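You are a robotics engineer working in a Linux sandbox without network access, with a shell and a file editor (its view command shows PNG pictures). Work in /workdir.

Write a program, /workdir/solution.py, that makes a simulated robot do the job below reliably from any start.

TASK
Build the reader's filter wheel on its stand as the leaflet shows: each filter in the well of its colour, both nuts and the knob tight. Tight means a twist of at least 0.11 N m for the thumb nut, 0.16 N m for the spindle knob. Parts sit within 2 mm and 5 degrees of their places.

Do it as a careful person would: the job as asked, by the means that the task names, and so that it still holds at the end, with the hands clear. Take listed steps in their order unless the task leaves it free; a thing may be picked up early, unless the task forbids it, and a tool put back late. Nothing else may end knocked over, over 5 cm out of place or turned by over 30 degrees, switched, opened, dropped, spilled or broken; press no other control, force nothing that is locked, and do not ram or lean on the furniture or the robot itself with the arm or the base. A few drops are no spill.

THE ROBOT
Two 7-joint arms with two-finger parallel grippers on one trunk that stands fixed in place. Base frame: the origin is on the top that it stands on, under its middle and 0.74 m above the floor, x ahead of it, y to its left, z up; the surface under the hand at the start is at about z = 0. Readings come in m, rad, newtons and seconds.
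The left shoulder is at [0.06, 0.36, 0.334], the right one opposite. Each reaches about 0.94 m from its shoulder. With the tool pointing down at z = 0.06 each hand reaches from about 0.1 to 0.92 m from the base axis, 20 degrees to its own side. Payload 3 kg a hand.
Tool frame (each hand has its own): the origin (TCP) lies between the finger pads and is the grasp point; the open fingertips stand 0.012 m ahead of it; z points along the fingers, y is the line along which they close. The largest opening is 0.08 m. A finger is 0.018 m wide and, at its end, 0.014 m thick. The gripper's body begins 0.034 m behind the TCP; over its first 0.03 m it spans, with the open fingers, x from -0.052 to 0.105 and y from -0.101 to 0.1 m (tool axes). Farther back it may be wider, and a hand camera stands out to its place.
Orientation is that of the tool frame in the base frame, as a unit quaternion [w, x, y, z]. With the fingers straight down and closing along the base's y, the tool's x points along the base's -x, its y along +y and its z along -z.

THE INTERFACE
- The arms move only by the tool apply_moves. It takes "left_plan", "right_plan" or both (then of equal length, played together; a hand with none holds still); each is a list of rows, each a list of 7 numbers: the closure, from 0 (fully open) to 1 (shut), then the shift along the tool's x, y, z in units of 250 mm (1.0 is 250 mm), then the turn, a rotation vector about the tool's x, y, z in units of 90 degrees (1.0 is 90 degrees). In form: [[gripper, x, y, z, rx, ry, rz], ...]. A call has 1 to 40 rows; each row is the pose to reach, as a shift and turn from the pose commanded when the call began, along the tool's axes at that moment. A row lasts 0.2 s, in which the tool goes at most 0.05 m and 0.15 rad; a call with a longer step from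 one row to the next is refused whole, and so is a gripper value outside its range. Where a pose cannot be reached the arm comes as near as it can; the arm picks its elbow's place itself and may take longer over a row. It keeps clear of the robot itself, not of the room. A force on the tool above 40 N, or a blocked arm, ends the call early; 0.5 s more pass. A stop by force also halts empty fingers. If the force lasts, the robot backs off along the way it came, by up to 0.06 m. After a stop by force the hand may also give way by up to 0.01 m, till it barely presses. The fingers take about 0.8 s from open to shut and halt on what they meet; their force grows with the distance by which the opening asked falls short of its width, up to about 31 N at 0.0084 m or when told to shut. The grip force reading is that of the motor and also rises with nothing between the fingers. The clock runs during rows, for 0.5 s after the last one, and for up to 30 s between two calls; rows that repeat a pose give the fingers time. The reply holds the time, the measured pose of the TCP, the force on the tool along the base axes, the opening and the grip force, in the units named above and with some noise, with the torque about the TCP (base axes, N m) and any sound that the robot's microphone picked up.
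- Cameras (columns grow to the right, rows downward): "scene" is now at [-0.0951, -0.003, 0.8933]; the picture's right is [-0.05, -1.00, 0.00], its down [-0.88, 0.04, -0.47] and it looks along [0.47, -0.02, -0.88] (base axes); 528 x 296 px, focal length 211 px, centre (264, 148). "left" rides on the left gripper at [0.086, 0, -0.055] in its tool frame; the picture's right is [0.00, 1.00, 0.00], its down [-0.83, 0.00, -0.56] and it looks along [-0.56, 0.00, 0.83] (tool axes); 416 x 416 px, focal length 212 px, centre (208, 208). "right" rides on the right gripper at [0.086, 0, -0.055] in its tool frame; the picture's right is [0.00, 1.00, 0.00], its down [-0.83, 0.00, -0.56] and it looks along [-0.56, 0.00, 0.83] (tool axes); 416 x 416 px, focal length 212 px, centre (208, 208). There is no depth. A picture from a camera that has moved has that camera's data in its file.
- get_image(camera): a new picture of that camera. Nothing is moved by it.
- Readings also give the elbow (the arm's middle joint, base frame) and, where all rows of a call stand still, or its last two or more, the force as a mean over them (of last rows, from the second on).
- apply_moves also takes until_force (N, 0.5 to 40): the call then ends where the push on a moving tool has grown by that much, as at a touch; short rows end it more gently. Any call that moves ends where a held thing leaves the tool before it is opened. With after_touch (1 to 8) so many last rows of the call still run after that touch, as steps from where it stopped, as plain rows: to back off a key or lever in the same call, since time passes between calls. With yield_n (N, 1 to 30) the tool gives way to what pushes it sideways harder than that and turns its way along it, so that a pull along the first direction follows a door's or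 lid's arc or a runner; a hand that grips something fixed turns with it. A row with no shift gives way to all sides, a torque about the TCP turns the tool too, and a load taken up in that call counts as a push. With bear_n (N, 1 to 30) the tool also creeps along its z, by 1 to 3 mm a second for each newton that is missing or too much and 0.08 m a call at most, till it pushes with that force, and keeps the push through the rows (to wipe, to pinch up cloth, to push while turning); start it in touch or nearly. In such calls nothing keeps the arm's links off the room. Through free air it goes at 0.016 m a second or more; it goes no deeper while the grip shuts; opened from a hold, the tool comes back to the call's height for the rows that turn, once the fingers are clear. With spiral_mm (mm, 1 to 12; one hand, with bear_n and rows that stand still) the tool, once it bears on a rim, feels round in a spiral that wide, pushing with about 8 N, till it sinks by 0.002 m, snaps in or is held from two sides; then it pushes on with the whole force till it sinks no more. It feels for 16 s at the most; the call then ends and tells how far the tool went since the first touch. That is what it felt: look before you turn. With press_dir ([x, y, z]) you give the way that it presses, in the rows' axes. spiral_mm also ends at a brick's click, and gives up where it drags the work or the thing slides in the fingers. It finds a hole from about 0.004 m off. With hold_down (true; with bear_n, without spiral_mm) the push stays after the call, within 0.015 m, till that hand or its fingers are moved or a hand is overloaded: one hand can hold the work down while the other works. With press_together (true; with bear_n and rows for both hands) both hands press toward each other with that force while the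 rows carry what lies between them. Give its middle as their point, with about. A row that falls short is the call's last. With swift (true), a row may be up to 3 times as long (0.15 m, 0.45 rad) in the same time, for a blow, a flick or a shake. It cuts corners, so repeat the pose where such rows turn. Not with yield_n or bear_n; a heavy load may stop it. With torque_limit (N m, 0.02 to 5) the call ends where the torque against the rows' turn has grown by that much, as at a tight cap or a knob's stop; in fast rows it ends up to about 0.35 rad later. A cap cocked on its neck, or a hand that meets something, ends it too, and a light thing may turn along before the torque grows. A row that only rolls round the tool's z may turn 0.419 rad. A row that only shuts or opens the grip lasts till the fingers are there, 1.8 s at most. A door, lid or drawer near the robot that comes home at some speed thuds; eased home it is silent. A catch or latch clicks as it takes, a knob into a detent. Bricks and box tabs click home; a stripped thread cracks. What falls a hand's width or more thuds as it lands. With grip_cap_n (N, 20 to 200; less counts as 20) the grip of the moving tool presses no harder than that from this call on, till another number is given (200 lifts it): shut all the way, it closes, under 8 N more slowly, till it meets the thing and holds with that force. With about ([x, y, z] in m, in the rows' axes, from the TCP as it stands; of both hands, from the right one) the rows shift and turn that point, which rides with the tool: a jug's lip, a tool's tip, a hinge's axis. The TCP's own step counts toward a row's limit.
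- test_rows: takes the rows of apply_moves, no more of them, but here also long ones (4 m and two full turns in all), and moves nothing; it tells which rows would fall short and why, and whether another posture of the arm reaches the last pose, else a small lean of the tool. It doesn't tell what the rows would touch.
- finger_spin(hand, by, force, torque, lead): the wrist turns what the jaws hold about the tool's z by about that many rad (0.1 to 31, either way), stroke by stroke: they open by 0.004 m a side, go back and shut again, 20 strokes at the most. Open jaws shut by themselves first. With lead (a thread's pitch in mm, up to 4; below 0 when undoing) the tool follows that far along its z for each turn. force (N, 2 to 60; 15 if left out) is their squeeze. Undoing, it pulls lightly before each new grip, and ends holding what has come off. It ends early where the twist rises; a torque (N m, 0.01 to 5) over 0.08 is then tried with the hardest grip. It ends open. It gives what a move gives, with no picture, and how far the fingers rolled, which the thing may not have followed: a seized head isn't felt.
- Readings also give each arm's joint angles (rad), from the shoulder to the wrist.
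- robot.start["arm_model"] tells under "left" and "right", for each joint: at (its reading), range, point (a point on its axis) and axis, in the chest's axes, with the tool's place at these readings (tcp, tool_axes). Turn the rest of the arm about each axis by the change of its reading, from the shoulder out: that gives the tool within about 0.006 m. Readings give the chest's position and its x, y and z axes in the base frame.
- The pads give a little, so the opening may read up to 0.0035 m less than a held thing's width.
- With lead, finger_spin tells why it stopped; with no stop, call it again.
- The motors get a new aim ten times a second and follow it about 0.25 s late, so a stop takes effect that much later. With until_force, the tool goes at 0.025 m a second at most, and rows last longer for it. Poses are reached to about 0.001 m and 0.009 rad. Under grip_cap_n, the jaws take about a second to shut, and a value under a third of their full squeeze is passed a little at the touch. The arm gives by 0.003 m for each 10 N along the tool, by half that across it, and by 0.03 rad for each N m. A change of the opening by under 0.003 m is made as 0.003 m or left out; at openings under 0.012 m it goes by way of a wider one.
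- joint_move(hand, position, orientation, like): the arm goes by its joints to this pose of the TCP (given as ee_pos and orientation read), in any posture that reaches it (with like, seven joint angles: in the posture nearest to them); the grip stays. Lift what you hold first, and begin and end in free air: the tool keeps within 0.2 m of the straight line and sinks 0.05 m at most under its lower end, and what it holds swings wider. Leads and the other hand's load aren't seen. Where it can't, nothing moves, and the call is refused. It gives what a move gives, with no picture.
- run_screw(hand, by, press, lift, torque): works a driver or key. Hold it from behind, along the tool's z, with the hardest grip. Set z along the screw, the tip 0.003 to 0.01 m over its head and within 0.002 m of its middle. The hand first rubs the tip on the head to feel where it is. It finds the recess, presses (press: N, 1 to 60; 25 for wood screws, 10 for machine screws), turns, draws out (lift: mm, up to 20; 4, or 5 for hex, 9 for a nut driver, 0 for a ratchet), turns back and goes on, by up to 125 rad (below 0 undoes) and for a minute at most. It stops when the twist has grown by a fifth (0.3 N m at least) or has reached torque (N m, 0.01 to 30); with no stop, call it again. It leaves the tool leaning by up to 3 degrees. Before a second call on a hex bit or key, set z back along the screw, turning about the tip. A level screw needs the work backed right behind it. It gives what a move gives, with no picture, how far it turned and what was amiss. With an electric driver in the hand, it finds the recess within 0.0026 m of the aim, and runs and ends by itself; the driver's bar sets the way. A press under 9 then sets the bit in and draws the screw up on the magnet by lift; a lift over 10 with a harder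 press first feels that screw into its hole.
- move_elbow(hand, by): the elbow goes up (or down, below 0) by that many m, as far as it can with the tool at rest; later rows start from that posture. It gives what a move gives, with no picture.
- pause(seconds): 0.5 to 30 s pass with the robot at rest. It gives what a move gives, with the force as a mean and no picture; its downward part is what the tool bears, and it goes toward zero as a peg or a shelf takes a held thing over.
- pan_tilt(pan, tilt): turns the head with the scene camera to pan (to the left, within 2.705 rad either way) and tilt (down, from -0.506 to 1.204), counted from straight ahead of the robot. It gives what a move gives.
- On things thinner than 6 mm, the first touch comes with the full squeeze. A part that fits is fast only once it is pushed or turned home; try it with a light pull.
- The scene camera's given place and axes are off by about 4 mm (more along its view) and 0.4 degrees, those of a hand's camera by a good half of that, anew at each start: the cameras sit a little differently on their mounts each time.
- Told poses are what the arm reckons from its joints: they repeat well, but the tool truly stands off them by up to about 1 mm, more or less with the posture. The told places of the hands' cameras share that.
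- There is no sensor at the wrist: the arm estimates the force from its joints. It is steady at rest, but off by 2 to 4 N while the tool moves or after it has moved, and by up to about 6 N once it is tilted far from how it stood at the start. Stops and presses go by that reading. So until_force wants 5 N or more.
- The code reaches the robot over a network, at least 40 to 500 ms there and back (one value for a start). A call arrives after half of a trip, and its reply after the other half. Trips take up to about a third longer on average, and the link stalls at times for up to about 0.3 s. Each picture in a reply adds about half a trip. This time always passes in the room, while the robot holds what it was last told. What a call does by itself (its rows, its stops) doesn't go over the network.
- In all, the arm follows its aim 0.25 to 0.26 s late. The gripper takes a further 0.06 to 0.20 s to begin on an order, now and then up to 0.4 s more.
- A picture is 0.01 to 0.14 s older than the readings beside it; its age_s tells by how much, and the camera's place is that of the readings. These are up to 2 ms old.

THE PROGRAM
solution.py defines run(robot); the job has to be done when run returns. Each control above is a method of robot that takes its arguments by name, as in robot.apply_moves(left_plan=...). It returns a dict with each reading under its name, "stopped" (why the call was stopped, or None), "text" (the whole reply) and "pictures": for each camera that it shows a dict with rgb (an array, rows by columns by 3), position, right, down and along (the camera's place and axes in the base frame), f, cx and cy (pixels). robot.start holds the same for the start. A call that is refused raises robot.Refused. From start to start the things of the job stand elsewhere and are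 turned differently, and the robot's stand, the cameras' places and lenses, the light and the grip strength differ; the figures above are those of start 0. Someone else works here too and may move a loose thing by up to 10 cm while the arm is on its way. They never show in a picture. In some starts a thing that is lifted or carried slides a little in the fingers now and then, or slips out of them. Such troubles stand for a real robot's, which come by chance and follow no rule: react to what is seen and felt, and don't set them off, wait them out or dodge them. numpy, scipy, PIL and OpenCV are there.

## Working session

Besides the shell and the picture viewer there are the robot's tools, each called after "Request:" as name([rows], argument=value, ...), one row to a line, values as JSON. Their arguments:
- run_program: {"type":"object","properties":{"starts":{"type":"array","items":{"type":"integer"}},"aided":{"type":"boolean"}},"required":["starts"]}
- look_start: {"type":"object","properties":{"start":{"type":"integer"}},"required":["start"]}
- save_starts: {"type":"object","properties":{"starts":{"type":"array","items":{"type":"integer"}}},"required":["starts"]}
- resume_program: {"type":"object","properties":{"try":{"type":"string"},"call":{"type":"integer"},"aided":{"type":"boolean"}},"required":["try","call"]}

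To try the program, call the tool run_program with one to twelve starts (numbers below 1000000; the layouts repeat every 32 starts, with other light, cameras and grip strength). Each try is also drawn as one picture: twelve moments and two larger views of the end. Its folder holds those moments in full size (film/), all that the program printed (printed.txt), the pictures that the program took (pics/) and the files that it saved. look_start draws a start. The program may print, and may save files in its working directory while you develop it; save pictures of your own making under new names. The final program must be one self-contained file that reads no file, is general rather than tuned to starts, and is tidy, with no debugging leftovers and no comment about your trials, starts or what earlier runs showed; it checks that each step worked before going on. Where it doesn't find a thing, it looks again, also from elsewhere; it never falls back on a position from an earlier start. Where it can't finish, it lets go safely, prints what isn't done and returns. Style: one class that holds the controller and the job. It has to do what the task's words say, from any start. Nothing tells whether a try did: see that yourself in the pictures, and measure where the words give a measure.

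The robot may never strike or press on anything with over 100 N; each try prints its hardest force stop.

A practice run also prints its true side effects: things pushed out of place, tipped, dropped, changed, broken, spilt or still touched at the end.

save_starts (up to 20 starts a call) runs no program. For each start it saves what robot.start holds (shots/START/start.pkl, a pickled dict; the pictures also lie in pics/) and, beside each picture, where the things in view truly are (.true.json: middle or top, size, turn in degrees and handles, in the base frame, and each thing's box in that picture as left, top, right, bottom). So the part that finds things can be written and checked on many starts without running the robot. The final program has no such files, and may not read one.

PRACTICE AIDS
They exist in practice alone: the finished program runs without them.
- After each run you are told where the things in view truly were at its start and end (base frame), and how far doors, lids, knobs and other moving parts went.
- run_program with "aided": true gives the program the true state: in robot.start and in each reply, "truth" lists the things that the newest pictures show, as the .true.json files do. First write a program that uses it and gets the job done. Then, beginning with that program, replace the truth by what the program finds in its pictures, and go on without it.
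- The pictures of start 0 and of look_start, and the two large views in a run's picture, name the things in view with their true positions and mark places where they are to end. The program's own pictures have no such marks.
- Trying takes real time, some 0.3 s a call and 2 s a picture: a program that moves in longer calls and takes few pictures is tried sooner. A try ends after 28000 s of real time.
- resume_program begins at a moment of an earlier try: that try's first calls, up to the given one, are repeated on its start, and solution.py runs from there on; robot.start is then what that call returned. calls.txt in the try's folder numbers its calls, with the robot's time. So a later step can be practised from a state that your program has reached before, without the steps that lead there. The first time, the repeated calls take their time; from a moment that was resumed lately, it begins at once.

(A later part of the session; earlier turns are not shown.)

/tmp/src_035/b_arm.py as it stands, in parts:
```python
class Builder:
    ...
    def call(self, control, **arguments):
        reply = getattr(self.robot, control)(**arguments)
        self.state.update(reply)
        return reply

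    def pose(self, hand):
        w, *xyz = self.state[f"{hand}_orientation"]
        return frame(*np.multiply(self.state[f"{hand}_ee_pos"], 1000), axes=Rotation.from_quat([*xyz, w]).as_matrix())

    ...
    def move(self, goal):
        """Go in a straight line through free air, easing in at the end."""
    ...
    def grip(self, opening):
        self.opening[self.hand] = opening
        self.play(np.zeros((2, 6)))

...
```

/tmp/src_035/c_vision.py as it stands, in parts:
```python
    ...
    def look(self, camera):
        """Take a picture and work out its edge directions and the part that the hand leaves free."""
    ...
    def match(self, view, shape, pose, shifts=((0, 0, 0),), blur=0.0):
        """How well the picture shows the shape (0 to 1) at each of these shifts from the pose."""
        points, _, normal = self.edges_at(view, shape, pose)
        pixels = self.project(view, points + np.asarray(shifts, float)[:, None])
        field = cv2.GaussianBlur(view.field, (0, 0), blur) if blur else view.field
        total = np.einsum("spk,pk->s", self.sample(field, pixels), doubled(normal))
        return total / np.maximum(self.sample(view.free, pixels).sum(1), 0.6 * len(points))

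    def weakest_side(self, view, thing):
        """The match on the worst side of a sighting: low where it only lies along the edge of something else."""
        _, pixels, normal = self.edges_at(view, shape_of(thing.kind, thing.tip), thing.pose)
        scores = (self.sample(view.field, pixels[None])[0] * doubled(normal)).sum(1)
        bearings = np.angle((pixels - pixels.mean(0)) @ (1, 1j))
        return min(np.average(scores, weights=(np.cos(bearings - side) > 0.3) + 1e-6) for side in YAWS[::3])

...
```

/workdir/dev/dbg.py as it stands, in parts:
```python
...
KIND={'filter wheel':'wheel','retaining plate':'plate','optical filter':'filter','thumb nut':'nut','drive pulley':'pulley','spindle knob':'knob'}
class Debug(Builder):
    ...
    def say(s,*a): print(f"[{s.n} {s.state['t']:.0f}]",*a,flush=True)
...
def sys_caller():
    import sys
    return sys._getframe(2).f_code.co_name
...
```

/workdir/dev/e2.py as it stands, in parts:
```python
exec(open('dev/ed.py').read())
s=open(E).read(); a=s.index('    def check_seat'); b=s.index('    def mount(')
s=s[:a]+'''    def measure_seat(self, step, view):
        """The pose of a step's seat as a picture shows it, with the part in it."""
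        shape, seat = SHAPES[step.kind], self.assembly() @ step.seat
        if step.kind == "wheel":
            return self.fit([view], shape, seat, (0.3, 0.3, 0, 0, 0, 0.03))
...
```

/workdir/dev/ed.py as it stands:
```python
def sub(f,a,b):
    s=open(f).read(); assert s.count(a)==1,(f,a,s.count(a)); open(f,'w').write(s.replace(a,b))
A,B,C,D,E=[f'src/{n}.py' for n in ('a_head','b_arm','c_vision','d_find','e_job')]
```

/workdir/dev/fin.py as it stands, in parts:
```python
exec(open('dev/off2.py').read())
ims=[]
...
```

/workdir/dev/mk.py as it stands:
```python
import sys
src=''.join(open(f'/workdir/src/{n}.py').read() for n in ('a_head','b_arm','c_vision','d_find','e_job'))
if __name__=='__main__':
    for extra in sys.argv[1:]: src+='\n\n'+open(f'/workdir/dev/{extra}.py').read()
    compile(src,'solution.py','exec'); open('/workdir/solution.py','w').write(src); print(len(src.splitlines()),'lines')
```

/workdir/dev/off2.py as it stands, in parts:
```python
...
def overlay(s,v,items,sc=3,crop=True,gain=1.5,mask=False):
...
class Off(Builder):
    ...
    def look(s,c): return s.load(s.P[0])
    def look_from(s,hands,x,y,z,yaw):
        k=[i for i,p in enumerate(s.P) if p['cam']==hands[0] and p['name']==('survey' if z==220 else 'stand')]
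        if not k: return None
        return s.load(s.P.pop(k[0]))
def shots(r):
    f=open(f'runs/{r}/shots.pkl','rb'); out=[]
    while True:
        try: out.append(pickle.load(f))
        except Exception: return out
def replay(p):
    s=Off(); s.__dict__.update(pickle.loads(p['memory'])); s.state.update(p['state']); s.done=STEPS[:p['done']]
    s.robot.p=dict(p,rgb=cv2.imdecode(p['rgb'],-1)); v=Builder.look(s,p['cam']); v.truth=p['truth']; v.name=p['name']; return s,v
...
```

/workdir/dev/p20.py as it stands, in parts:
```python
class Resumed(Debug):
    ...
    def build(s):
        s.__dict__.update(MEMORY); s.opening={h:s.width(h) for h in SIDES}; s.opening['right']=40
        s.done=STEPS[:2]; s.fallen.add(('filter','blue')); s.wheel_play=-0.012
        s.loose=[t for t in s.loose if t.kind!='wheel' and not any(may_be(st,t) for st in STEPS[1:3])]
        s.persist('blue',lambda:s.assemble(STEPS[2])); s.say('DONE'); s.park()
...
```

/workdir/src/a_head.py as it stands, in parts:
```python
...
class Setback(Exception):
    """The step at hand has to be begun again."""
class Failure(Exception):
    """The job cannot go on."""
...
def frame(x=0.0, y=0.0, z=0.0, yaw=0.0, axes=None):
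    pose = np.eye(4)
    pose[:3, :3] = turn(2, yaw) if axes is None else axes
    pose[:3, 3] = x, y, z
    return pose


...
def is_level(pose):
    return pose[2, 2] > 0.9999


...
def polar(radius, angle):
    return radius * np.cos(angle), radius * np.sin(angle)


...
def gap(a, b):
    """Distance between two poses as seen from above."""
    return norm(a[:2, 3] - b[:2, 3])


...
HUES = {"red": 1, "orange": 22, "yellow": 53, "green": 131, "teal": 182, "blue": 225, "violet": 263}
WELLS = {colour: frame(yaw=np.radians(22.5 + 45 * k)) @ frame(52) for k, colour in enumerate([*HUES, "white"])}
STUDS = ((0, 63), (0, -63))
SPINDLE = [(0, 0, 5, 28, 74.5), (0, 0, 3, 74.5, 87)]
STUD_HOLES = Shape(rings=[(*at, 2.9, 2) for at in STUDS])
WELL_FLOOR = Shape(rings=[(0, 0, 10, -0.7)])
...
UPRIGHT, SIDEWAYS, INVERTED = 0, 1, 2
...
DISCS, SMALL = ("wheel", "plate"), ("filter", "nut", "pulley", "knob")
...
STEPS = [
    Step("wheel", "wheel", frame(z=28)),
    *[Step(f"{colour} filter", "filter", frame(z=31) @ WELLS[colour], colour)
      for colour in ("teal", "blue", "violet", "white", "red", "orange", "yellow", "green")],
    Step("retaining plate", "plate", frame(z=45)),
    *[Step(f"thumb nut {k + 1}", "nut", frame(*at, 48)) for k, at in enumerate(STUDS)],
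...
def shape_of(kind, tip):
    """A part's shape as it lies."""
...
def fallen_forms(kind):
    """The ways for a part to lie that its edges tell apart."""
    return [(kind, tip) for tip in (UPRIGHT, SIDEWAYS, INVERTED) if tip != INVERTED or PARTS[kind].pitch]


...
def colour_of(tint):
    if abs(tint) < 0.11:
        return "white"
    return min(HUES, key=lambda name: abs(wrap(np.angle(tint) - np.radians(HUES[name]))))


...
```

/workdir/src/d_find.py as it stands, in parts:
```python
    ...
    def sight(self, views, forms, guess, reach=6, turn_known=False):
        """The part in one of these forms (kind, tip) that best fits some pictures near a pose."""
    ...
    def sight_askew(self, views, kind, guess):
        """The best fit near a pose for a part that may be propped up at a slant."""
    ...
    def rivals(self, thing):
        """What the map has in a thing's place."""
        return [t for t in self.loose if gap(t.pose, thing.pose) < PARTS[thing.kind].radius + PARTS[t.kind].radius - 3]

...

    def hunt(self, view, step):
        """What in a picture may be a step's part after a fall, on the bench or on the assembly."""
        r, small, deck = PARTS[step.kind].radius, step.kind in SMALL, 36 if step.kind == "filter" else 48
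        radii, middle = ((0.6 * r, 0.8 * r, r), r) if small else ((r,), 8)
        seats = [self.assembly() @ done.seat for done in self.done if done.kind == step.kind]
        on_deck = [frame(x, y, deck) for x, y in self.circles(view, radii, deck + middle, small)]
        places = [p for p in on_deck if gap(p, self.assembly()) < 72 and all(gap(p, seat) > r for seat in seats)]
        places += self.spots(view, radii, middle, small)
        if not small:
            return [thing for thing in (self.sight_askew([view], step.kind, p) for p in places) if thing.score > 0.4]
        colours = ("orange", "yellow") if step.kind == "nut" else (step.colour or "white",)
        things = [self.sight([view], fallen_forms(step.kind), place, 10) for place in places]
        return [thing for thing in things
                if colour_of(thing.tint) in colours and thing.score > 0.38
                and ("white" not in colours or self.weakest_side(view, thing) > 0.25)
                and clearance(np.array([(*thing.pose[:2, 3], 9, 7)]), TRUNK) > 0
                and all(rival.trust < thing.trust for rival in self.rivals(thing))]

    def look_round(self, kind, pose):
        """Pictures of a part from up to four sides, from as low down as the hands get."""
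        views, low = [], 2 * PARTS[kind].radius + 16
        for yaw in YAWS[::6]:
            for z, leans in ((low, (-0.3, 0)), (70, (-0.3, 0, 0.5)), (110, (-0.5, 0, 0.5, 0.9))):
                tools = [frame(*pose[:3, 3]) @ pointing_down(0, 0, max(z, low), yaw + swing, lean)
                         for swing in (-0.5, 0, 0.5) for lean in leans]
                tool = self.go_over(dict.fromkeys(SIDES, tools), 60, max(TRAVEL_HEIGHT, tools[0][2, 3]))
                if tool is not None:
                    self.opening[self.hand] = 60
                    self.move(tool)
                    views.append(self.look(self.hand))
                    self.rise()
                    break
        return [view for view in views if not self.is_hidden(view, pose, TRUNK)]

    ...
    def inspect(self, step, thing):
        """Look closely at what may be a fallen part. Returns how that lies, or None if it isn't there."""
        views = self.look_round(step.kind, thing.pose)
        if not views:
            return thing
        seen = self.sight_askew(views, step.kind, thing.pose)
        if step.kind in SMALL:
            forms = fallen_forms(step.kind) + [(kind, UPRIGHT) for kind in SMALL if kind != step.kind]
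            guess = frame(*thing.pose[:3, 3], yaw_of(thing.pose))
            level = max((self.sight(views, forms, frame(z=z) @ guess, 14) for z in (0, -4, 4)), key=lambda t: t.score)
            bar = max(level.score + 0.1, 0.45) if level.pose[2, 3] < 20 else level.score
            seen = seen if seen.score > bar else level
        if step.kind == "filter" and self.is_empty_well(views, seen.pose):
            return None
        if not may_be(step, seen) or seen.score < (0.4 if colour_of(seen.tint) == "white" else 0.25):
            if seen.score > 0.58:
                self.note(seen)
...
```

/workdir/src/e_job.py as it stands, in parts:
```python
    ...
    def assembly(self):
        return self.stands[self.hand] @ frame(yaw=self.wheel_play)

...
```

```bash
cd /workdir; cat > dev/k1.py <<'EOF'
exec(open('dev/off2.py').read())
cases={'038_start13':(826,850,(383.2,-38.3,48),2),'038_start19':(815,837,(299.7,78.5,48),2),'038_start19 ':(893,914,(300.4,180.1,0),0),'038_start12':(936,960,(292.8,22.9,48),2)}
ims=[]
for r,(a,b,g,tip) in cases.items():
    P=[p for p in shots(r.strip())]
    if r=='038_start13': print(P[0].keys())
    P=[p for p in P if p['name']=='look_round' and a<p.get('n',p.get('call',0))<b]
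    V=[replay(p) for p in P]; s=V[-1][0]; views=[v for _,v in V]
    print(r,len(views),[v.tool[:3,3].round() for v in views])
    guess=frame(*g)
    t=s.sight_askew(views,'knob',guess); print(' askew',t.kind,t.tip,t.pose[:3,3],round(t.score,2),t.tint,is_level(t.pose))
    for form in fallen_forms('knob')+[(k,0) for k in SMALL if k!='knob']:
        t=max((s.sight(views,[form],frame(z=z)@guess,14) for z in (0,-4,4)),key=lambda t:t.score)
        print('  ',form,t.pose[:3,3],round(t.score,2),colour_of(t.tint),round(abs(t.tint),2),[round(s.match(v,shape_of(*form),t.pose)[0],2) for v in views])
        if form==('knob',2): ims+=[cv2.resize(overlay(s,v,[(shape_of(*form),t.pose)],sc=4),(300,300)) for v in views]+[np.zeros((300,300,3),np.uint8)]*(4-len(views))
cv2.imwrite('v/a.png',np.vstack([np.hstack(ims[i:i+4]) for i in range(0,len(ims),4)])[...,::-1])
EOF
python3 dev/k1.py
```

```text
dict_keys(['position', 'right', 'down', 'along', 'f', 'cx', 'cy', 'age_s', 'rgb', 'cam', 'n', 'name', 'tag', 'truth', 'state', 'memory', 'done'])
038_start13 4 [array([383., -38.,  96.]), array([383., -38.,  96.]), array([383., -39.,  96.]), array([383., -39.,  96.])]
 askew knob 2 [383.43 -38.38  48.34] 0.55 (0.03039915342917132+0.06661166987341469j) True
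   ('knob', 0) [384.93 -38.39  44.51] 0.31 white 0.06 [np.float64(0.43), np.float64(0.32), np.float64(0.21), np.float64(0.27)]
   ('knob', 1) [391.32 -34.14  51.83] 0.2 yellow 0.12 [np.float64(0.23), np.float64(0.13), np.float64(0.19), np.float64(0.24)]
   ('knob', 2) [383.42 -38.4   48.34] 0.54 white 0.05 [np.float64(0.56), np.float64(0.47), np.float64(0.6), np.float64(0.53)]
   ('filter', 0) [383.5  -38.28  52.99] 0.34 white 0.06 [np.float64(0.39), np.float64(0.33), np.float64(0.31), np.float64(0.34)]
   ('nut', 0) [383.68 -38.39  52.9 ] 0.64 yellow 0.28 [np.float64(0.62), np.float64(0.59), np.float64(0.69), np.float64(0.66)]
   ('pulley', 0) [377.11 -40.3   48.  ] 0.16 white 0.08 [np.float64(0.1), np.float64(0.13), np.float64(0.21), np.float64(0.22)]
038_start19 4 [array([299.,  78.,  97.]), array([300.,  79.,  96.]), array([300.,  78.,  96.]), array([299.,  78.,  96.])]
 askew knob 2 [299.86  78.13  47.67] 0.45 (0.2293492614490227+0.16473049857792602j) True
   ('knob', 0) [299.97  78.12  44.46] 0.23 white 0.04 [np.float64(0.24), np.float64(0.19), np.float64(0.22), np.float64(0.27)]
   ('knob', 1) [307.84  68.59  47.65] 0.22 yellow 0.26 [np.float64(0.21), np.float64(0.11), np.float64(0.19), np.float64(0.38)]
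   ('knob', 2) [299.84  78.12  47.68] 0.45 orange 0.28 [np.float64(0.47), np.float64(0.42), np.float64(0.41), np.float64(0.48)]
   ('filter', 0) [299.72  78.26  52.8 ] 0.34 white 0.08 [np.float64(0.34), np.float64(0.35), np.float64(0.31), np.float64(0.35)]
   ('nut', 0) [299.8   78.1   52.32] 0.64 yellow 0.3 [np.float64(0.66), np.float64(0.61), np.float64(0.65), np.float64(0.66)]
   ('pulley', 0) [299.64  81.72  52.67] 0.11 white 0.04 [np.float64(0.15), np.float64(0.07), np.float64(0.08), np.float64(0.12)]
038_start19  4 [array([300., 180.,  48.]), array([301., 180.,  47.]), array([300., 181.,  48.]), array([300., 180.,  48.])]
 askew knob 2 [300.68 179.94   0.38] 0.69 (0.010728540281874309+0.1046950578621507j) True
   ('knob', 0) [300.8  179.78  -1.81] 0.55 white 0.05 [np.float64(0.54), np.float64(0.58), np.float64(0.59), np.float64(0.51)]
   ('knob', 1) [294.57 185.77   3.81] 0.24 yellow 0.27 [np.float64(0.32), np.float64(0.2), np.float64(0.38), np.float64(0.04)]
   ('knob', 2) [300.72 179.88   0.39] 0.68 white 0.06 [np.float64(0.66), np.float64(0.7), np.float64(0.68), np.float64(0.67)]
   ('filter', 0) [300.64 179.94   4.47] 0.48 white 0.1 [np.float64(0.52), np.float64(0.45), np.float64(0.45), np.float64(0.48)]
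   ('nut', 0) [300.73 179.72   4.62] 0.69 yellow 0.33 [np.float64(0.66), np.float64(0.68), np.float64(0.71), np.float64(0.71)]
   ('pulley', 0) [302.75 177.89   4.16] 0.23 white 0.06 [np.float64(0.26), np.float64(0.2), np.float64(0.24), np.float64(0.21)]
038_start12 4 [array([293.,  22.,  96.]), array([294.,  22.,  97.]), array([293.,  23.,  96.]), array([293.,  22.,  97.])]
 askew knob 2 [291.9   21.76  47.91] 0.43 (0.21606793140832262+0.1930651522460594j) True
   ('knob', 0) [291.79  22.51  44.68] 0.22 white 0.06 [np.float64(0.22), np.float64(0.23), np.float64(0.26), np.float64(0.17)]
   ('knob', 1) [286.84  16.77  52.52] 0.17 yellow 0.11 [np.float64(0.06), np.float64(0.04), np.float64(0.27), np.float64(0.31)]
   ('knob', 2) [291.86  21.73  47.9 ] 0.42 yellow 0.3 [np.float64(0.46), np.float64(0.4), np.float64(0.36), np.float64(0.47)]
   ('filter', 0) [292.13  22.    52.4 ] 0.33 white 0.08 [np.float64(0.38), np.float64(0.32), np.float64(0.31), np.float64(0.33)]
   ('nut', 0) [292.11  21.88  52.31] 0.61 yellow 0.31 [np.float64(0.62), np.float64(0.63), np.float64(0.58), np.float64(0.61)]
   ('pulley', 0) [291.76  18.93  51.72] 0.13 white 0.06 [np.float64(0.11), np.float64(0.21), np.float64(0.09), np.float64(0.11)]
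```

View /workdir/v/a.png

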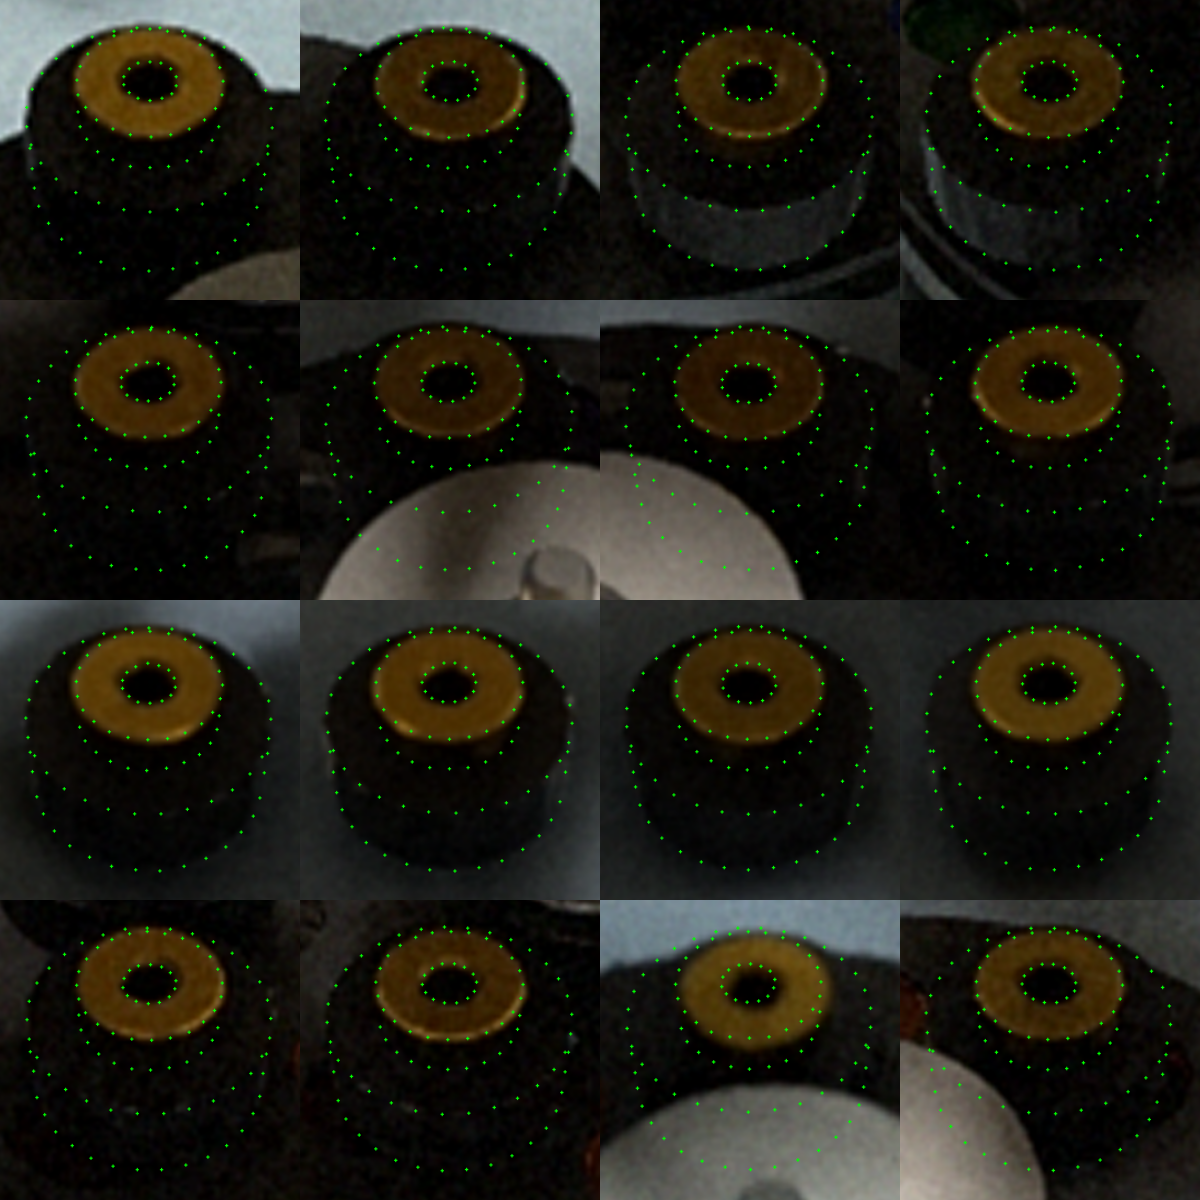

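```bash
cd /workdir; cat dev/mem.py; echo ------; cat dev/p20.py; echo ------; cat dev/p21.py; echo -----; cat dev/dbg.py; echo ----; cat dev/mk.py; sed -n 820,830p runs/038_start13/calls.txt | cut -c1-150
```

```text
# mem.py run -> dev/mem_.py holding the survey's memory of an unaided run
exec(open('dev/off3.py').read())
import base64
s=Rec(sys.argv[1]).replay_survey()
m=pickle.dumps({k:getattr(s,k) for k in ('mounts','balance','stands','room','floors','recesses','loose')})
open('dev/mem_.py','w').write(f'import base64\nMEMORY=pickle.loads(base64.b64decode({base64.b64encode(m)!r}))\n')
------
class Resumed(Debug):
    CAP=2500
    def build(s):
        s.__dict__.update(MEMORY); s.opening={h:s.width(h) for h in SIDES}; s.opening['right']=40
        s.done=STEPS[:2]; s.fallen.add(('filter','blue')); s.wheel_play=-0.012
        s.loose=[t for t in s.loose if t.kind!='wheel' and not any(may_be(st,t) for st in STEPS[1:3])]
        s.persist('blue',lambda:s.assemble(STEPS[2])); s.say('DONE'); s.park()
def run(robot):
    Resumed(robot).build()
------
STEPS[:]=[STEPS[k] for k in (0,1,2,3,5,6,8,9,10,12,13)]
class Chaos(Debug):
    CAP=1900
    def survey(s,pan):
        super().survey(pan)
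        s.rng=np.random.default_rng(int(abs(s.stands['left'][0,3])*1000))
        s.todo=[(2,5),(3,8),(5,3),(6,12),(8,3),(9,6),(10,3)]
    def carry_over(s,places):
        r=super().carry_over(places)
        if r is not None and sys_caller()=='mount' and s.todo and len(s.done)==s.todo[0][0]:
            d=polar(s.todo.pop(0)[1]*s.rng.uniform(.7,1.3),s.rng.uniform(0,6.28))
            s.move(frame(*d)@s.pose(s.hand)); held=s.held; s.held=None
            s.grip(held.width+10); s.call('pause',seconds=1); s.look(s.hand)
            s.say('DROPPED',held.step.name,np.round(d,1),[(KIND[u['name']],(np.array(u['centre'])*1000).round().tolist(),u['tilt']) for u in s.state['truth'] if KIND.get(u['name'])==held.kind and (held.kind!='filter' or abs(u['centre'][2]-.038)>.002 and u['centre'][2]>.009 or u['tilt']>3)])
            s.fallen.add((held.kind,held.step.colour)); s.opening[s.hand]=40
            raise Setback('dropped on purpose')
        return r
    def assemble(s,step):
        if s.attempt==0: s.t0=s.state['t']
        if s.state['t']>s.t0+600: raise Failure('too long')
        return super().assemble(step)
def run(robot):
    import builtins
    log=open('log.txt','w'); keep=builtins.print
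    Debug.say=lambda s,*a: keep(f"[{s.n} {s.state['t']:.0f}]",*a,file=log,flush=True)
    globals()['print']=lambda *a,**k:(keep(*a,file=log,flush=True),'trying again' in str(a) or keep(*a))
    Chaos(robot).build()
-----
import pickle, time
np.set_printoptions(precision=2, suppress=True, linewidth=170)
KIND={'filter wheel':'wheel','retaining plate':'plate','optical filter':'filter','thumb nut':'nut','drive pulley':'pulley','spindle knob':'knob'}
class Debug(Builder):
    def __init__(s, robot):
        super().__init__(robot); s.shots=[]; s.n=0; s.tag=''; s.file=open('shots.pkl','wb')
    def say(s,*a): print(f"[{s.n} {s.state['t']:.0f}]",*a,flush=True)
    CAP=2600
    def call(s, control, **k):
        if s.state['t']>s.CAP: s.say('TIME CAP'); raise KeyError('cap')
        try: r=super().call(control, **k)
        except s.robot.Refused as e: s.say('REFUSED',control,s.joints(s.hand),[np.round(b,2) for a,b in k.items() if a in('like','position')],e); raise
        s.n+=1; h=s.hand
        if control=='get_image': s.raw=r['pictures'][k['camera']]
        if control=='joint_move':
            e=s.joints(h)-k['like']
            if abs(e).max()>.4: s.say('   posture off',e)
        if control=='test_rows' and 'fall short' in r['text']: s.say('   test',s.pose(h)[:3,3],f'yaw {yaw_of(s.pose(h)):.2f}',s.joints(h),s.joints(OTHER[h]),r['text'][:170])
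        opts={a:b for a,b in k.items() if 'plan' not in a}
        if control=='finger_spin' or control=='apply_moves' and (opts or r['stopped']) or control=='joint_move' and r['stopped']:
            s.say('    ',control,opts,s.pose(h)[:3,3],'F',r[h+'_force'],'T',r[h+'_wrist_torque'][2],'w',r[h+'_grip_width'],r.get('fingers rolled',''),'|',r['stopped'] or '', r['text'][:200].split('\n')[0] if 'spiral_mm' in opts else '')
        if 'microphone' in r.get('text','') or r.get('sound'): s.say('   sound',[l for l in r['text'].split('\n') if 'microphone' in l or 'sound' in l])
        return r
    def look(s,camera):
        v=super().look(camera); p=dict(s.raw); p['rgb']=cv2.imencode('.png',np.asarray(p['rgb']))[1]
        p.update(cam=camera,n=s.n,name=sys_caller(),tag=s.tag,truth=s.state.get('truth'),state={k:x for k,x in s.state.items() if k not in('pictures','truth','arm_model','text')},
                 memory=pickle.dumps({k:getattr(s,k) for k in ('opening','hand','mounts','balance','stands','wheel_play','room','floors','recesses','loose','fallen','doubts','shaken')}|{'held':s.held and SimpleNamespace(**vars(s.held)|{'step':None})}),done=len(s.done))
        pickle.dump(p,s.file); s.file.flush(); return v
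    def assemble(s,step):
        s.tag=step.name; s.say('==',step.name); return super().assemble(step)
    def survey(s,pan):
        super().survey(pan); s.say('stands',[(S[:2,3],round(yaw_of(S),4)) for S in s.stands.values()],[difference(np.eye(4),m)*[1,1,1,1e3,1e3,1e3] for m in s.mounts.values()][1:])
        s.say('map',*[f"{colour_of(t.tint) if t.kind=='filter' else t.kind}({t.pose[0,3]:.0f},{t.pose[1,3]:.0f}):{t.score:.2f}" for t in s.loose])
    def reach_for(s,*a):
        tool,w,ok=super().reach_for(*a); s.say('  reach',s.hand,tool[:3,3],f'yaw {yaw_of(tool):.2f} lean {np.arcsin(tool[2,0]):.2f} tip {a[1].tip} {ok} w {w} op {s.opening[s.hand]}',s.joints(s.hand)); return tool,w,ok
    def sight(s,view,*a,**k):
        t=super().sight(view,*a,**k)
        if sys_caller()=='look_again': s.say('    sight',t.kind,t.tip,colour_of(t.tint),f'{abs(t.tint):.2f}/{np.degrees(np.angle(t.tint)):.0f}',t.pose[:2,3],f'yaw {np.degrees(yaw_of(t.pose)):.1f} score {t.score:.2f}','tcp',view[0].tool[:3,3])
        return t
    def told(s,t):
        if t is None: return 'None'
        T=[u for u in s.state.get('truth') or [] if u['name'] in KIND and np.hypot(*np.array(u['centre'][:2])*1000-t.pose[:2,3])<20]
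        return f"{t.kind} tip{t.tip} {colour_of(t.tint)} {t.pose[:3,3].round(1)} yaw {np.degrees(yaw_of(t.pose)):.0f} slant {np.degrees(np.arccos(min(1,t.pose[2,2]))):.0f} score {getattr(t,'score',9):.2f} TRUE {[(KIND[u['name']],(np.array(u['centre'])*1000).round().tolist(),u['yaw'],u['tilt']) for u in T]}"
    def hunt(s,view,step):
        t0=time.process_time(); L=super().hunt(view,step); s.say('    hunt',view.tool[:2,3],f'{time.process_time()-t0:.1f}s',*['\n         '+s.told(t) for t in L]); return L
    def inspect(s,step,thing):
        s.say('   inspect',s.told(thing)); t=super().inspect(step,thing); s.say('   ->',s.told(t)); return t
    def label_side(s,view,pose):
        r=super().label_side(view,pose); s.say('      label',round(100*float(r),2)); return r
    def measure_grasp(s,view):
        g=super().measure_grasp(view); s.say('    grasp',s.held.grasp[:3,3],'w',s.width(s.hand),'moved',g[:3,3]-s.held.grasp[:3,3]); return g
    def measure_assembly(s,view,screens):
        p=super().measure_assembly(view,screens); s.say('    assembly',difference(s.stands[s.hand],p)[[0,1,5]]*[1,1,57.3]); return p
    def height_in_seat(s,step,views):
        h=super().height_in_seat(step,views)
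        if len(views)>1: s.say('   ALL ROUND',len(views),h)
        return h
    def insert(s,tool):
        s.say('    insert',tool[:3,3],'now',difference(tool,s.pose(s.hand))*[1,1,1,1e3,1e3,1e3])
        super().insert(tool)
    def match(s,view,shape,pose,shifts=((0,0,0),),blur=0.0):
        r=super().match(view,shape,pose,shifts,blur)
        if len(r)==44: s.say('    seat',np.asarray(shifts)[r.argmax()],round(float(r.max()),2))
        return r
def sys_caller():
    import sys
    return sys._getframe(2).f_code.co_name
def run(robot):
    import sys,builtins
    log=open('log.txt','w'); keep=builtins.print
    Debug.say=lambda s,*a: keep(f"[{s.n} {s.state['t']:.0f}]",*a,file=log,flush=True)
    globals()['print']=lambda *a,**k:(keep(*a,file=log,flush=True),'upright hand' in str(a) or keep(*a))
    Debug(robot).build()
----
import sys
src=''.join(open(f'/workdir/src/{n}.py').read() for n in ('a_head','b_arm','c_vision','d_find','e_job'))
if __name__=='__main__':
    for extra in sys.argv[1:]: src+='\n\n'+open(f'/workdir/dev/{extra}.py').read()
    compile(src,'solution.py','exec'); open('/workdir/solution.py','w').write(src); print(len(src.splitlines()),'lines')
820 1553.9 s apply_moves
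821 1556.9 s joint_move
822 1557.3 s test_rows
823 1558.3 s apply_moves
824 1559.8 s apply_moves
825 1561.7 s pause
826 1562.0 s get_image
827 1564.1 s joint_move
828 1564.5 s get_image
829 1575.8 s joint_move
830 1576.2 s test_rows
```

```bash
cd /workdir; cp -r src /tmp/src_038; cat > /tmp/e.py <<'EOF'
exec(open('dev/ed.py').read())
sub(D,'''        seats = [self.assembly() @ done.seat for done in self.done if done.kind == step.kind]
''','''        seats = [self.assembly() @ done.seat for done in self.done if done.kind in SMALL and done.seat[2, 3] > deck - 6]
''')
sub(D,'''        colours = ("orange", "yellow") if step.kind == "nut" else (step.colour or "white",)
''','''        colours = {"nut": BRASS, "knob": (*BRASS, "white")}.get(step.kind, (step.colour or "white",))
''')
sub(D,'''                and all(rival.trust < thing.trust for rival in self.rivals(thing))]
''','''                and all(rival.trust < thing.trust for rival in self.rivals(thing) if self.may_lie(rival.kind, thing))]
''')
sub(D,'''    def hunt(self, view, step):
''','''    def may_lie(self, kind, thing):
        """Whether a part of this kind can be where a thing was seen; upside down, the knob looks much like a nut."""
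        return any(step not in self.done or gap(self.assembly() @ step.seat, thing.pose) < 20
                   for step in STEPS if step.kind == kind)

    def hunt(self, view, step):
''')
sub(D,'''            forms = fallen_forms(step.kind) + [(kind, UPRIGHT) for kind in SMALL if kind != step.kind]
''','''            others = [kind for kind in SMALL if kind != step.kind and self.may_lie(kind, thing)]
            forms = fallen_forms(step.kind) + [(kind, UPRIGHT) for kind in others]
''')
sub(A,'''WELLS = {''','''BRASS = ("orange", "yellow")
WELLS = {''')
EOF
python3 /tmp/e.py; awk 'length>120' src/*.py
cat > dev/k2.py <<'EOF'
# replay all inspections of one step from a debug run's log
exec(open('dev/off2.py').read())
import re
r,name=sys.argv[1:3]; step=[t for t in STEPS if t.name==name][0]
P=shots(r); L=open(f'runs/{r}/log.txt').read().split('\n')
for i,l in enumerate(L):
    m=re.match(r'\[(\d+) \d+\]\s+inspect (\w+) tip(-?\d) \w+ \[(.*?)\] yaw (-?\d+)',l)
    if not m or m[2]!=step.kind: continue
    e=[x for x in L[i+1:] if '->' in x][:1]
    if not e: continue
    a,b=int(m[1]),int(e[0][1:].split()[0])
    V=[replay(p) for p in P if p['name']=='look_round' and a<p['n']<=b]
    if not V: continue
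    s=V[-1][0]; views=[v for _,v in V]; s.done=STEPS[:STEPS.index(step)]; s.look_round=lambda *a:views
    t=s.inspect(step,SimpleNamespace(kind=step.kind,tip=int(m[3]),pose=frame(*map(float,m[4].split()),np.radians(int(m[5])))))
    print(l[:90].replace('inspect',''),'|',re.sub(r'.*TRUE','',l)[:110]); print('      was',e[0][12:80],'\n      now',t and (t.kind,t.tip,t.pose[:3,3],round(float(t.score),2),colour_of(t.tint)),flush=True)
EOF
(python3 dev/k2.py 038_start12 "spindle knob" > /tmp/a12.txt &  python3 dev/k2.py 038_start13 "spindle knob" > /tmp/a13.txt; python3 dev/k2.py 038_start19 "spindle knob" > /tmp/a19.txt; wait); cat /tmp/a1[239].txt | grep -v "was.*None" | sed 's/\.0\b//g' | cut -c1-170
```

```text
[894 1350]     knob tip2 white [360.4  13.7  48. ] yaw 0 slant 0 score 0.44 TRUE [( |  [('nut', [360, 9, 55], 152, 180)]
      now None
[914 1378]     knob tip1 white [335.7  60.3  48. ] yaw -103 slant 0 score 0.42 TRUE |  [('wheel', [330, 45, 45], -91, 0), ('plate', [330, 45, 53], -91, 0), ('pulley', [33
      now None
[936 1427]     knob tip2 white [292.8  22.9  48. ] yaw -0 slant 0 score 0.59 TRUE [ |  [('filter', [282, 26, 38], -104, 0), ('knob', [292, 22, 58], -124, 180)]
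      now ('knob', 2, array([291.9 ,  21.76,  47.91]), 0.43, 'yellow')
[959 1463]     knob tip1 white [355.9 122.3   8. ] yaw 91 slant 0 score 0.58 TRUE [ |  []
      now None
[982 1519]     knob tip0 white [317.4  37.4  48. ] yaw -0 slant 0 score 0.54 TRUE [ |  [('wheel', [330, 45, 45], -91, 0), ('plate', [330, 45, 53], -91, 0), ('pulley', [33
      now None
[1004 1548]     knob tip0 white [333.3  30.9  48. ] yaw -0 slant 0 score 0.54 TRUE  |  [('wheel', [330, 45, 45], -91, 0), ('plate', [330, 45, 53], -91, 0), ('pulley', [33
      now None
[1026 1582]     knob tip1 white [409.4  59.2   8. ] yaw -178 slant 0 score 0.44 TRU |  []
      now None
[1047 1615]     knob tip1 white [405.9  77.6   8. ] yaw 0 slant 0 score 0.42 TRUE [ |  []
      now None
[1069 1651]     knob tip1 white [409.3  18.4   8. ] yaw 179 slant 0 score 0.41 TRUE |  []
      now None
[1096 1715]     knob tip2 white [355.  109.9  48. ] yaw -0 slant 0 score 0.38 TRUE  |  [('filter', [350, 93, 38], -31, 0)]
      now None
[1123 1771]     knob tip1 white [424.9  43.6  -0. ] yaw -2 slant 0 score 0.42 TRUE  |  []
      now None
[1148 1820]     knob tip0 white [315.7  52.1  48. ] yaw -0 slant 0 score 0.42 TRUE  |  [('wheel', [330, 45, 45], -91, 0), ('plate', [330, 45, 53], -91, 0), ('pulley', [33
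      now None
[1170 1862]     knob tip2 white [308.2  -4.7  48. ] yaw 0 slant 0 score 0.43 TRUE [ |  [('filter', [309, -3, 38], 100, 0)]
      was    -> knob tip-1 yellow [292.9  15.7  50.6] yaw -145 slant 0 score 0 
      now ('knob', -1, array([291.46,  16.6 ,  50.62]), 0.27, 'yellow')
[828 1564]     knob tip2 white [383.2 -38.3  48. ] yaw -0 slant 0 score 0.77 TRUE [ |  [('filter', [378, -34, 38], 177, 0), ('knob', [383, -39, 58], -1, 180)]
      now ('knob', 2, array([383.43, -38.38,  48.34]), 0.55, 'white')
[848 1600]     knob tip2 white [ 331.9 -117.    48. ] yaw 0 slant 0 score 0.47 TRUE |  [('nut', [330, -118, 55], -179, 0)]
      now None
[872 1662]     knob tip1 white [249.7 -54.8  -0. ] yaw -1 slant 0 score 0.44 TRUE [ |  []
      now None
[898 1728]     knob tip2 white [349.   -8.6  48. ] yaw 0 slant 0 score 0.38 TRUE [( |  [('filter', [349, -7, 38], 3, 0)]
      now None
[921 1780]     knob tip0 white [313.4 -63.1  48. ] yaw 0 slant 0 score 0.49 TRUE [( |  [('wheel', [330, -55, 45], -89, 0), ('plate', [330, -55, 53], 91, 0), ('pulley', [3
      now None
[944 1829]     knob tip1 white [424.  -43.1  -0. ] yaw -0 slant 0 score 0.51 TRUE [ |  []
      now None
[794 1312]     knob tip1 white [252.1  78.6   8. ] yaw 180 slant 0 score 0.71 TRUE  |  []
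      now None
[815 1347]     knob tip2 white [299.7  78.5  48. ] yaw -0 slant 0 score 0.50 TRUE [ |  [('filter', [310, 93, 38], -19, 0), ('knob', [302, 78, 58], 153, 180)]
      now ('knob', 2, array([299.86,  78.13,  47.67]), 0.45, 'orange')
[836 1386]     knob tip2 white [325.9 -15.4  48. ] yaw 0 slant 0 score 0.45 TRUE [( |  [('nut', [330, -18, 55], -137, 0)]
      now None
[858 1434]     knob tip0 white [320.2  56.3  48. ] yaw 0 slant 0 score 0.42 TRUE [( |  [('wheel', [330, 45, 45], -90, 0), ('plate', [330, 45, 53], -90, 0), ('pulley', [33
      was   -> knob tip-1 yellow [301.3  77.4  50.2] yaw -45 slant 0 score 0.2 
      now ('knob', -1, array([301.36,  77.35,  50.26]), 0.28, 'yellow')
[893 1506]     knob tip0 yellow [300.4 180.1   0. ] yaw 90 slant 0 score 9.00 TRUE  |  [('knob', [300, 180, 10], -72, 180)]
      now ('knob', 2, array([300.71, 179.9 ,   0.  ]), 0.67, 'white')
[915 1549]     knob tip0 white [324.7  25.8  48. ] yaw 0 slant 0 score 0.51 TRUE [( |  [('wheel', [330, 45, 45], -90, 0), ('plate', [330, 45, 53], -90, 0), ('pulley', [33
      now None
[935 1583]     knob tip1 white [349.3  96.7  48. ] yaw -73 slant 0 score 0.44 TRUE  |  [('filter', [350, 93, 38], 71, 0)]
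      now None
[957 1624]     knob tip0 white [340.4  29.3  48. ] yaw 0 slant 0 score 0.48 TRUE [( |  [('wheel', [330, 45, 45], -90, 0), ('plate', [330, 45, 53], -90, 0), ('pulley', [33
      now None
[978 1667]     knob tip1 white [377.1  70.2  48. ] yaw -57 slant 0 score 0.43 TRUE  |  [('filter', [378, 65, 38], 92, 0)]
      now None
[998 1698]     knob tip1 white [297.7  13.6  48. ] yaw 57 slant 0 score 0.43 TRUE [ |  [('filter', [282, 25, 38], -101, 0)]
      now None
[1019 1735]     knob tip1 white [261.   87.7   8. ] yaw -13 slant 0 score 0.41 TRUE |  []
      now None
[1043 1798]     knob tip1 white [251.4  27.9   8. ] yaw -178 slant 0 score 0.62 TRU |  []
      now None
[1066 1838]     knob tip2 white [340.7 107.8  48. ] yaw -0 slant 0 score 0.44 TRUE  |  []
      now None
```

```bash
cd /workdir; cat > dev/k3.py <<'EOF'
exec(open('dev/off2.py').read())
P=shots('038_start20'); ims=[]
for a,b,g in ((808,830,(327,-4.5)),(1024,1045,(323.4,-6.7))):
    V=[replay(p) for p in P if p['name']=='look_round' and a<p['n']<=b]; s=V[-1][0]; views=[v for _,v in V]
    print([v.tool[:3,3].round() for v in views])
    for z in (48,62,70):
        t=s.sight_askew(views,'pulley',frame(*g,z)); m=t.pose@shape_of('pulley',t.tip).lie@frame(z=7); print(z,t.tip,m[:3,3],np.degrees(np.arccos(m[2,2])),t.score,colour_of(t.tint))
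    ims+=[cv2.resize(overlay(s,v,[(shape_of('pulley',t.tip),t.pose)],sc=3),(300,300)) for v in views]+[np.zeros((300,300,3),np.uint8)]*(4-len(views))
cv2.imwrite('v/a.png',np.vstack([np.hstack(ims[i:i+4]) for i in range(0,len(ims),4)])[...,::-1])
EOF
python3 dev/k3.py
```

```text
[array([327.,  -4., 107.]), array([327.,  -4., 107.]), array([327.,  -4., 107.]), array([327.,  -5., 107.])]
48 1 [330.09  -6.82  71.96] 133.19219362849643 0.21251630877253389 white
62 1 [327.02  -2.49  87.34] 122.3050943209927 0.39164487636997436 white
70 1 [327.2   -2.37  87.13] 57.687798121420116 0.463711141274771 white
[array([323.,  -7., 106.]), array([323.,  -7., 107.]), array([323.,  -6., 107.]), array([324.,  -7., 107.])]
48 0 [332.06  -4.    67.79] 14.661808758411981 0.2315503654463298 white
62 1 [326.92  -1.97  87.38] 48.14369555334683 0.5259517887706772 white
70 1 [325.71  -1.19  88.34] 133.5483964778119 0.4014368098869514 white
```

View /workdir/v/a.png

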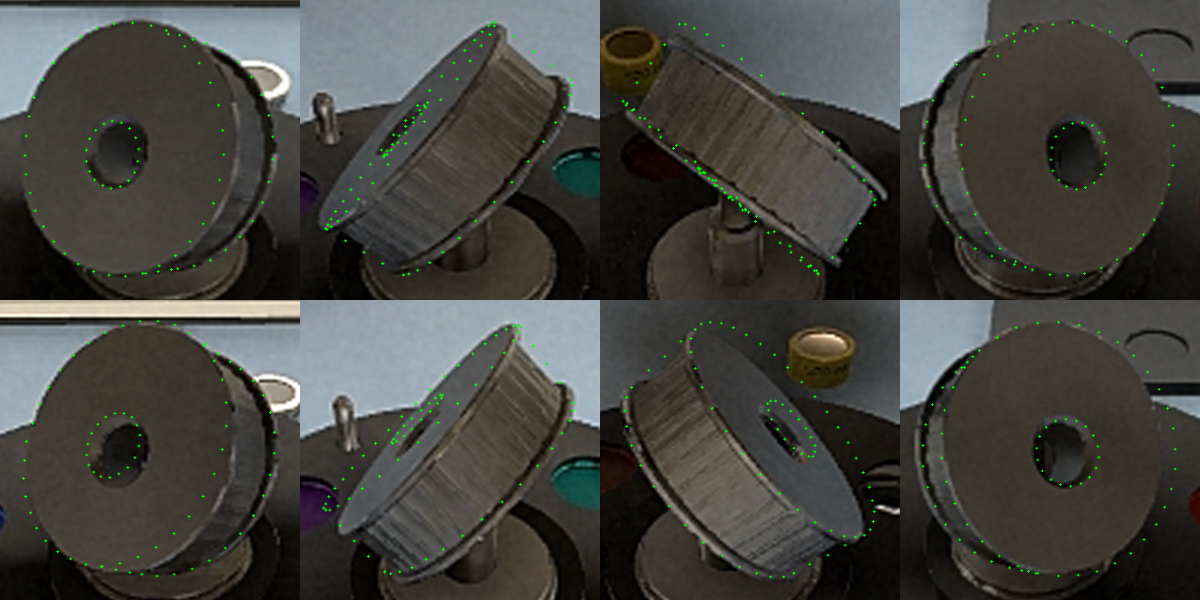

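```bash
cd /workdir; cat > /tmp/e.py <<'EOF'
exec(open('dev/ed.py').read())
sub(D,'''        things = [self.sight([view], fallen_forms(step.kind), place, 10) for place in places]
''','''        things = [self.sight([view], fallen_forms(step.kind), place, 10) for place in places]
        if step.kind in ("pulley", "knob"):
            things.append(self.sight_askew([view], step.kind, self.assembly() @ SPINDLE_TIP))
''')
sub(A,'''STUD_HOLES = Shape''','''SPINDLE_TIP = frame(z=72)
STUD_HOLES = Shape''')
EOF
python3 /tmp/e.py; cat > dev/k4.py <<'EOF'
exec(open('dev/off2.py').read())
r,name=sys.argv[1:3]; step=[t for t in STEPS if t.name==name][0]
for p in shots(r):
    if p['name']=='look_from' and p['tag']==name:
        s,v=replay(p); s.done=STEPS[:STEPS.index(step)]; t0=time.time()
        t=s.sight_askew([v],step.kind,s.assembly()@SPINDLE_TIP); t1=time.time()-t0
        L=s.hunt(v,step)
        print(p['n'],v.tool[:2,3].round(),f'{t1:.1f}s tip:',t.tip,t.pose[:3,3].round(),round(float(t.score),2),round(float(s.weakest_side(v,t)),2),'|',[(u.tip,u.pose[:3,3].round().astype(int).tolist(),round(float(u.score),2),colour_of(u.tint)[0]) for u in L],flush=True)
EOF
(python3 dev/k4.py 038_start20 "drive pulley" | head -14 > /tmp/a1.txt & python3 dev/k4.py 038_start19 "spindle knob" > /tmp/a2.txt; wait); cat /tmp/a1.txt; echo; cat /tmp/a2.txt
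```

```text
701 [327.  -2.] 1.5s tip: 0 [332.  -5.  74.] 0.45 0.32 | [(0, [284, 6, 48], 0.4, 'w'), (0, [332, -5, 74], 0.45, 'w')]
724 [327.  -1.] 1.1s tip: 1 [319.   8.  73.] 0.75 0.65 | [(1, [319, 8, 73], 0.75, 'w')]
726 [380. -19.] 1.1s tip: 1 [318.   6.  72.] 0.81 0.74 | [(1, [318, 6, 72], 0.81, 'w')]
728 [260. -30.] 1.0s tip: 0 [328.  -9.  82.] 0.47 0.34 | [(0, [328, -9, 82], 0.47, 'w')]
752 [420.   0.] 1.2s tip: 1 [318.   7.  68.] 0.69 0.64 | [(1, [423, 25, 8], 0.44, 'w'), (1, [318, 7, 68], 0.69, 'w')]
775 [420.   0.] 1.1s tip: 1 [315.  22.  77.] 0.6 0.23 | []
778 [220.   0.] 1.2s tip: 1 [314.   9.  77.] 0.81 0.7 | [(1, [314, 9, 77], 0.81, 'w')]
780 [220.  -0.] 1.2s tip: 1 [308. -12.  88.] 0.42 0.22 | []
782 [ 420. -200.] 1.5s tip: 1 [307. -29.  58.] 0.0 0.0 | []
785 [ 421. -200.] 1.0s tip: 0 [338. -25.  70.] 0.65 0.07 | [(1, [383, -39, 48], 0.43, 'w')]
808 [420. 200.] 1.2s tip: 1 [325.  21.  79.] 0.62 0.11 | [(0, [327, -4, 48], 0.56, 'w'), (1, [425, 287, 0], 0.39, 'w')]
853 [421. 200.] 1.4s tip: 1 [307. -28.  58.] 0.0 0.0 | []
856 [ 220. -200.] 1.3s tip: 1 [307. -29.  58.] 0.0 0.0 | []
859 [ 222. -199.] 1.0s tip: 1 [312. -42.  61.] 0.53 0.0 | [(1, [282, -10, 48], 0.4, 'w')]

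794 [326.  48.] 2.7s tip: 0 [313.  51.  96.] 0.46 0.03 | [(2, [300, 78, 48], 0.5, 'w'), (1, [252, 79, 8], 0.71, 'w'), (0, [462, -87, 0], 0.57, 'w')]
858 [326.  48.] 2.6s tip: 1 [339.  41.  68.] 0.61 0.53 | [(2, [300, 78, 48], 0.45, 'w'), (1, [339, 41, 68], 0.61, 'w')]
915 [300. 180.] 2.2s tip: 1 [323.  62.  69.] 0.58 0.26 | [(1, [298, 14, 48], 0.43, 'w'), (0, [325, 26, 48], 0.51, 'w'), (0, [340, 29, 48], 0.48, 'w'), (1, [349, 97, 48], 0.44, 'w'), (1, [377, 70, 48], 0.43, 'w'), (1, [261, 88, 8], 0.41, 'w'), (2, [301, 179, 0], 0.84, 'w'), (1, [323, 62, 69], 0.58, 'w')]
1041 [300. 181.] 2.7s tip: 1 [324.  65.  70.] 0.46 0.0 | [(2, [309, 93, 48], 0.39, 'w'), (2, [301, 180, 0], 0.81, 'w')]
1043 [220. 200.] 2.4s tip: 2 [315.  75.  72.] 0.59 -0.05 | [(2, [305, 109, 48], 0.38, 'w'), (1, [251, 28, 8], 0.62, 'w'), (2, [301, 179, 0], 0.91, 'w'), (0, [453, -70, 0], 0.44, 'w'), (0, [465, -88, 0], 0.71, 'w')]Traceback (most recent call last):
  File "/workdir/dev/k4.py", line 8, in <module>
    print(p['n'],v.tool[:2,3].round(),f'{t1:.1f}s tip:',t.tip,t.pose[:3,3].round(),round(float(t.score),2),round(float(s.weakest_side(v,t)),2),'|',[(u.tip,u.pose[:3,3].round().astype(int).tolist(),round(float(u.score),2),colour_of(u.tint)[0]) for u in L],flush=True)
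    ~~~~~^^^^^^^^^^^^^^^^^^^^^^^^^^^^^^^^^^^^^^^^^^^^^^^^^^^^^^^^^^^^^^^^^^^^^^^^^^^^^^^^^^^^^^^^^^^^^^^^^^^^^^^^^^^^^^^^^^^^^^^^^^^^^^^^^^^^^^^^^^^^^^^^^^^^^^^^^^^^^^^^^^^^^^^^^^^^^^^^^^^^^^^^^^^^^^^^^^^^^^^^^^^^^^^^^^^^^^^^^^^^^^^^^^^^^^^^^^^^^^^^^^^^^^^^^^^^^^^^^
BrokenPipeError: [Errno 32] Broken pipe
Exception ignored on flushing sys.stdout:
BrokenPipeError: [Errno 32] Broken pipe
```

```bash
cd /workdir; cat > /tmp/e.py <<'EOF'
exec(open('dev/ed.py').read())
sub(D,'''        if step.kind in ("pulley", "knob"):
            things.append(self.sight_askew([view], step.kind, self.assembly() @ SPINDLE_TIP))
''','''        if step.kind == "pulley":   # it may also hang on the spindle's tip
            things.append(self.sight_askew([view], step.kind, self.assembly() @ frame(z=72)))
''')
sub(A,'''SPINDLE_TIP = frame(z=72)
''','')
EOF
python3 /tmp/e.py; cat > dev/p22.py <<'EOF'
STEPS[:]=[STEPS[k] for k in (0,1,4,7,9,10,11,12,13)]
class Chaos(Debug):
    CAP=2300
    def survey(s,pan):
        super().survey(pan)
        s.rng=np.random.default_rng(int(abs(s.stands['left'][0,3])*1000))
        s.todo=[(7,4.5),(8,3),(8,8)]; s.t0=0
    def carry_over(s,places):
        r=super().carry_over(places)
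        if r is not None and sys_caller()=='mount' and s.todo and len(s.done)==s.todo[0][0]:
            d=polar(s.todo.pop(0)[1]*s.rng.uniform(.8,1.2),s.rng.uniform(0,6.28))
            s.move(frame(*d)@s.pose(s.hand)); held=s.held; s.held=None
            s.grip(held.width+10); s.call('pause',seconds=1); s.look(s.hand); s.t0=s.state['t']
            s.say('DROPPED',held.step.name,np.round(d,1),[(KIND[u['name']],(np.array(u['centre'])*1000).round().tolist(),u['tilt']) for u in s.state['truth'] if KIND.get(u['name'])==held.kind])
            s.fallen.add((held.kind,held.step.colour)); s.opening[s.hand]=40
            raise Setback('dropped on purpose')
        return r
    def inspect(s,step,thing):
        if s.t0 and s.state['t']>s.t0+550: raise Failure('too long')
        return super().inspect(step,thing)
def run(robot):
    import builtins
    log=open('log.txt','w'); keep=builtins.print
    Debug.say=lambda s,*a: keep(f"[{s.n} {s.state['t']:.0f}]",*a,file=log,flush=True)
    globals()['print']=lambda *a,**k:(keep(*a,file=log,flush=True),'trying again' in str(a) or keep(*a))
    Chaos(robot).build()
EOF
awk 'length>120' src/*.py; python3 dev/mk.py dbg p22
```

```text
1541 lines
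```

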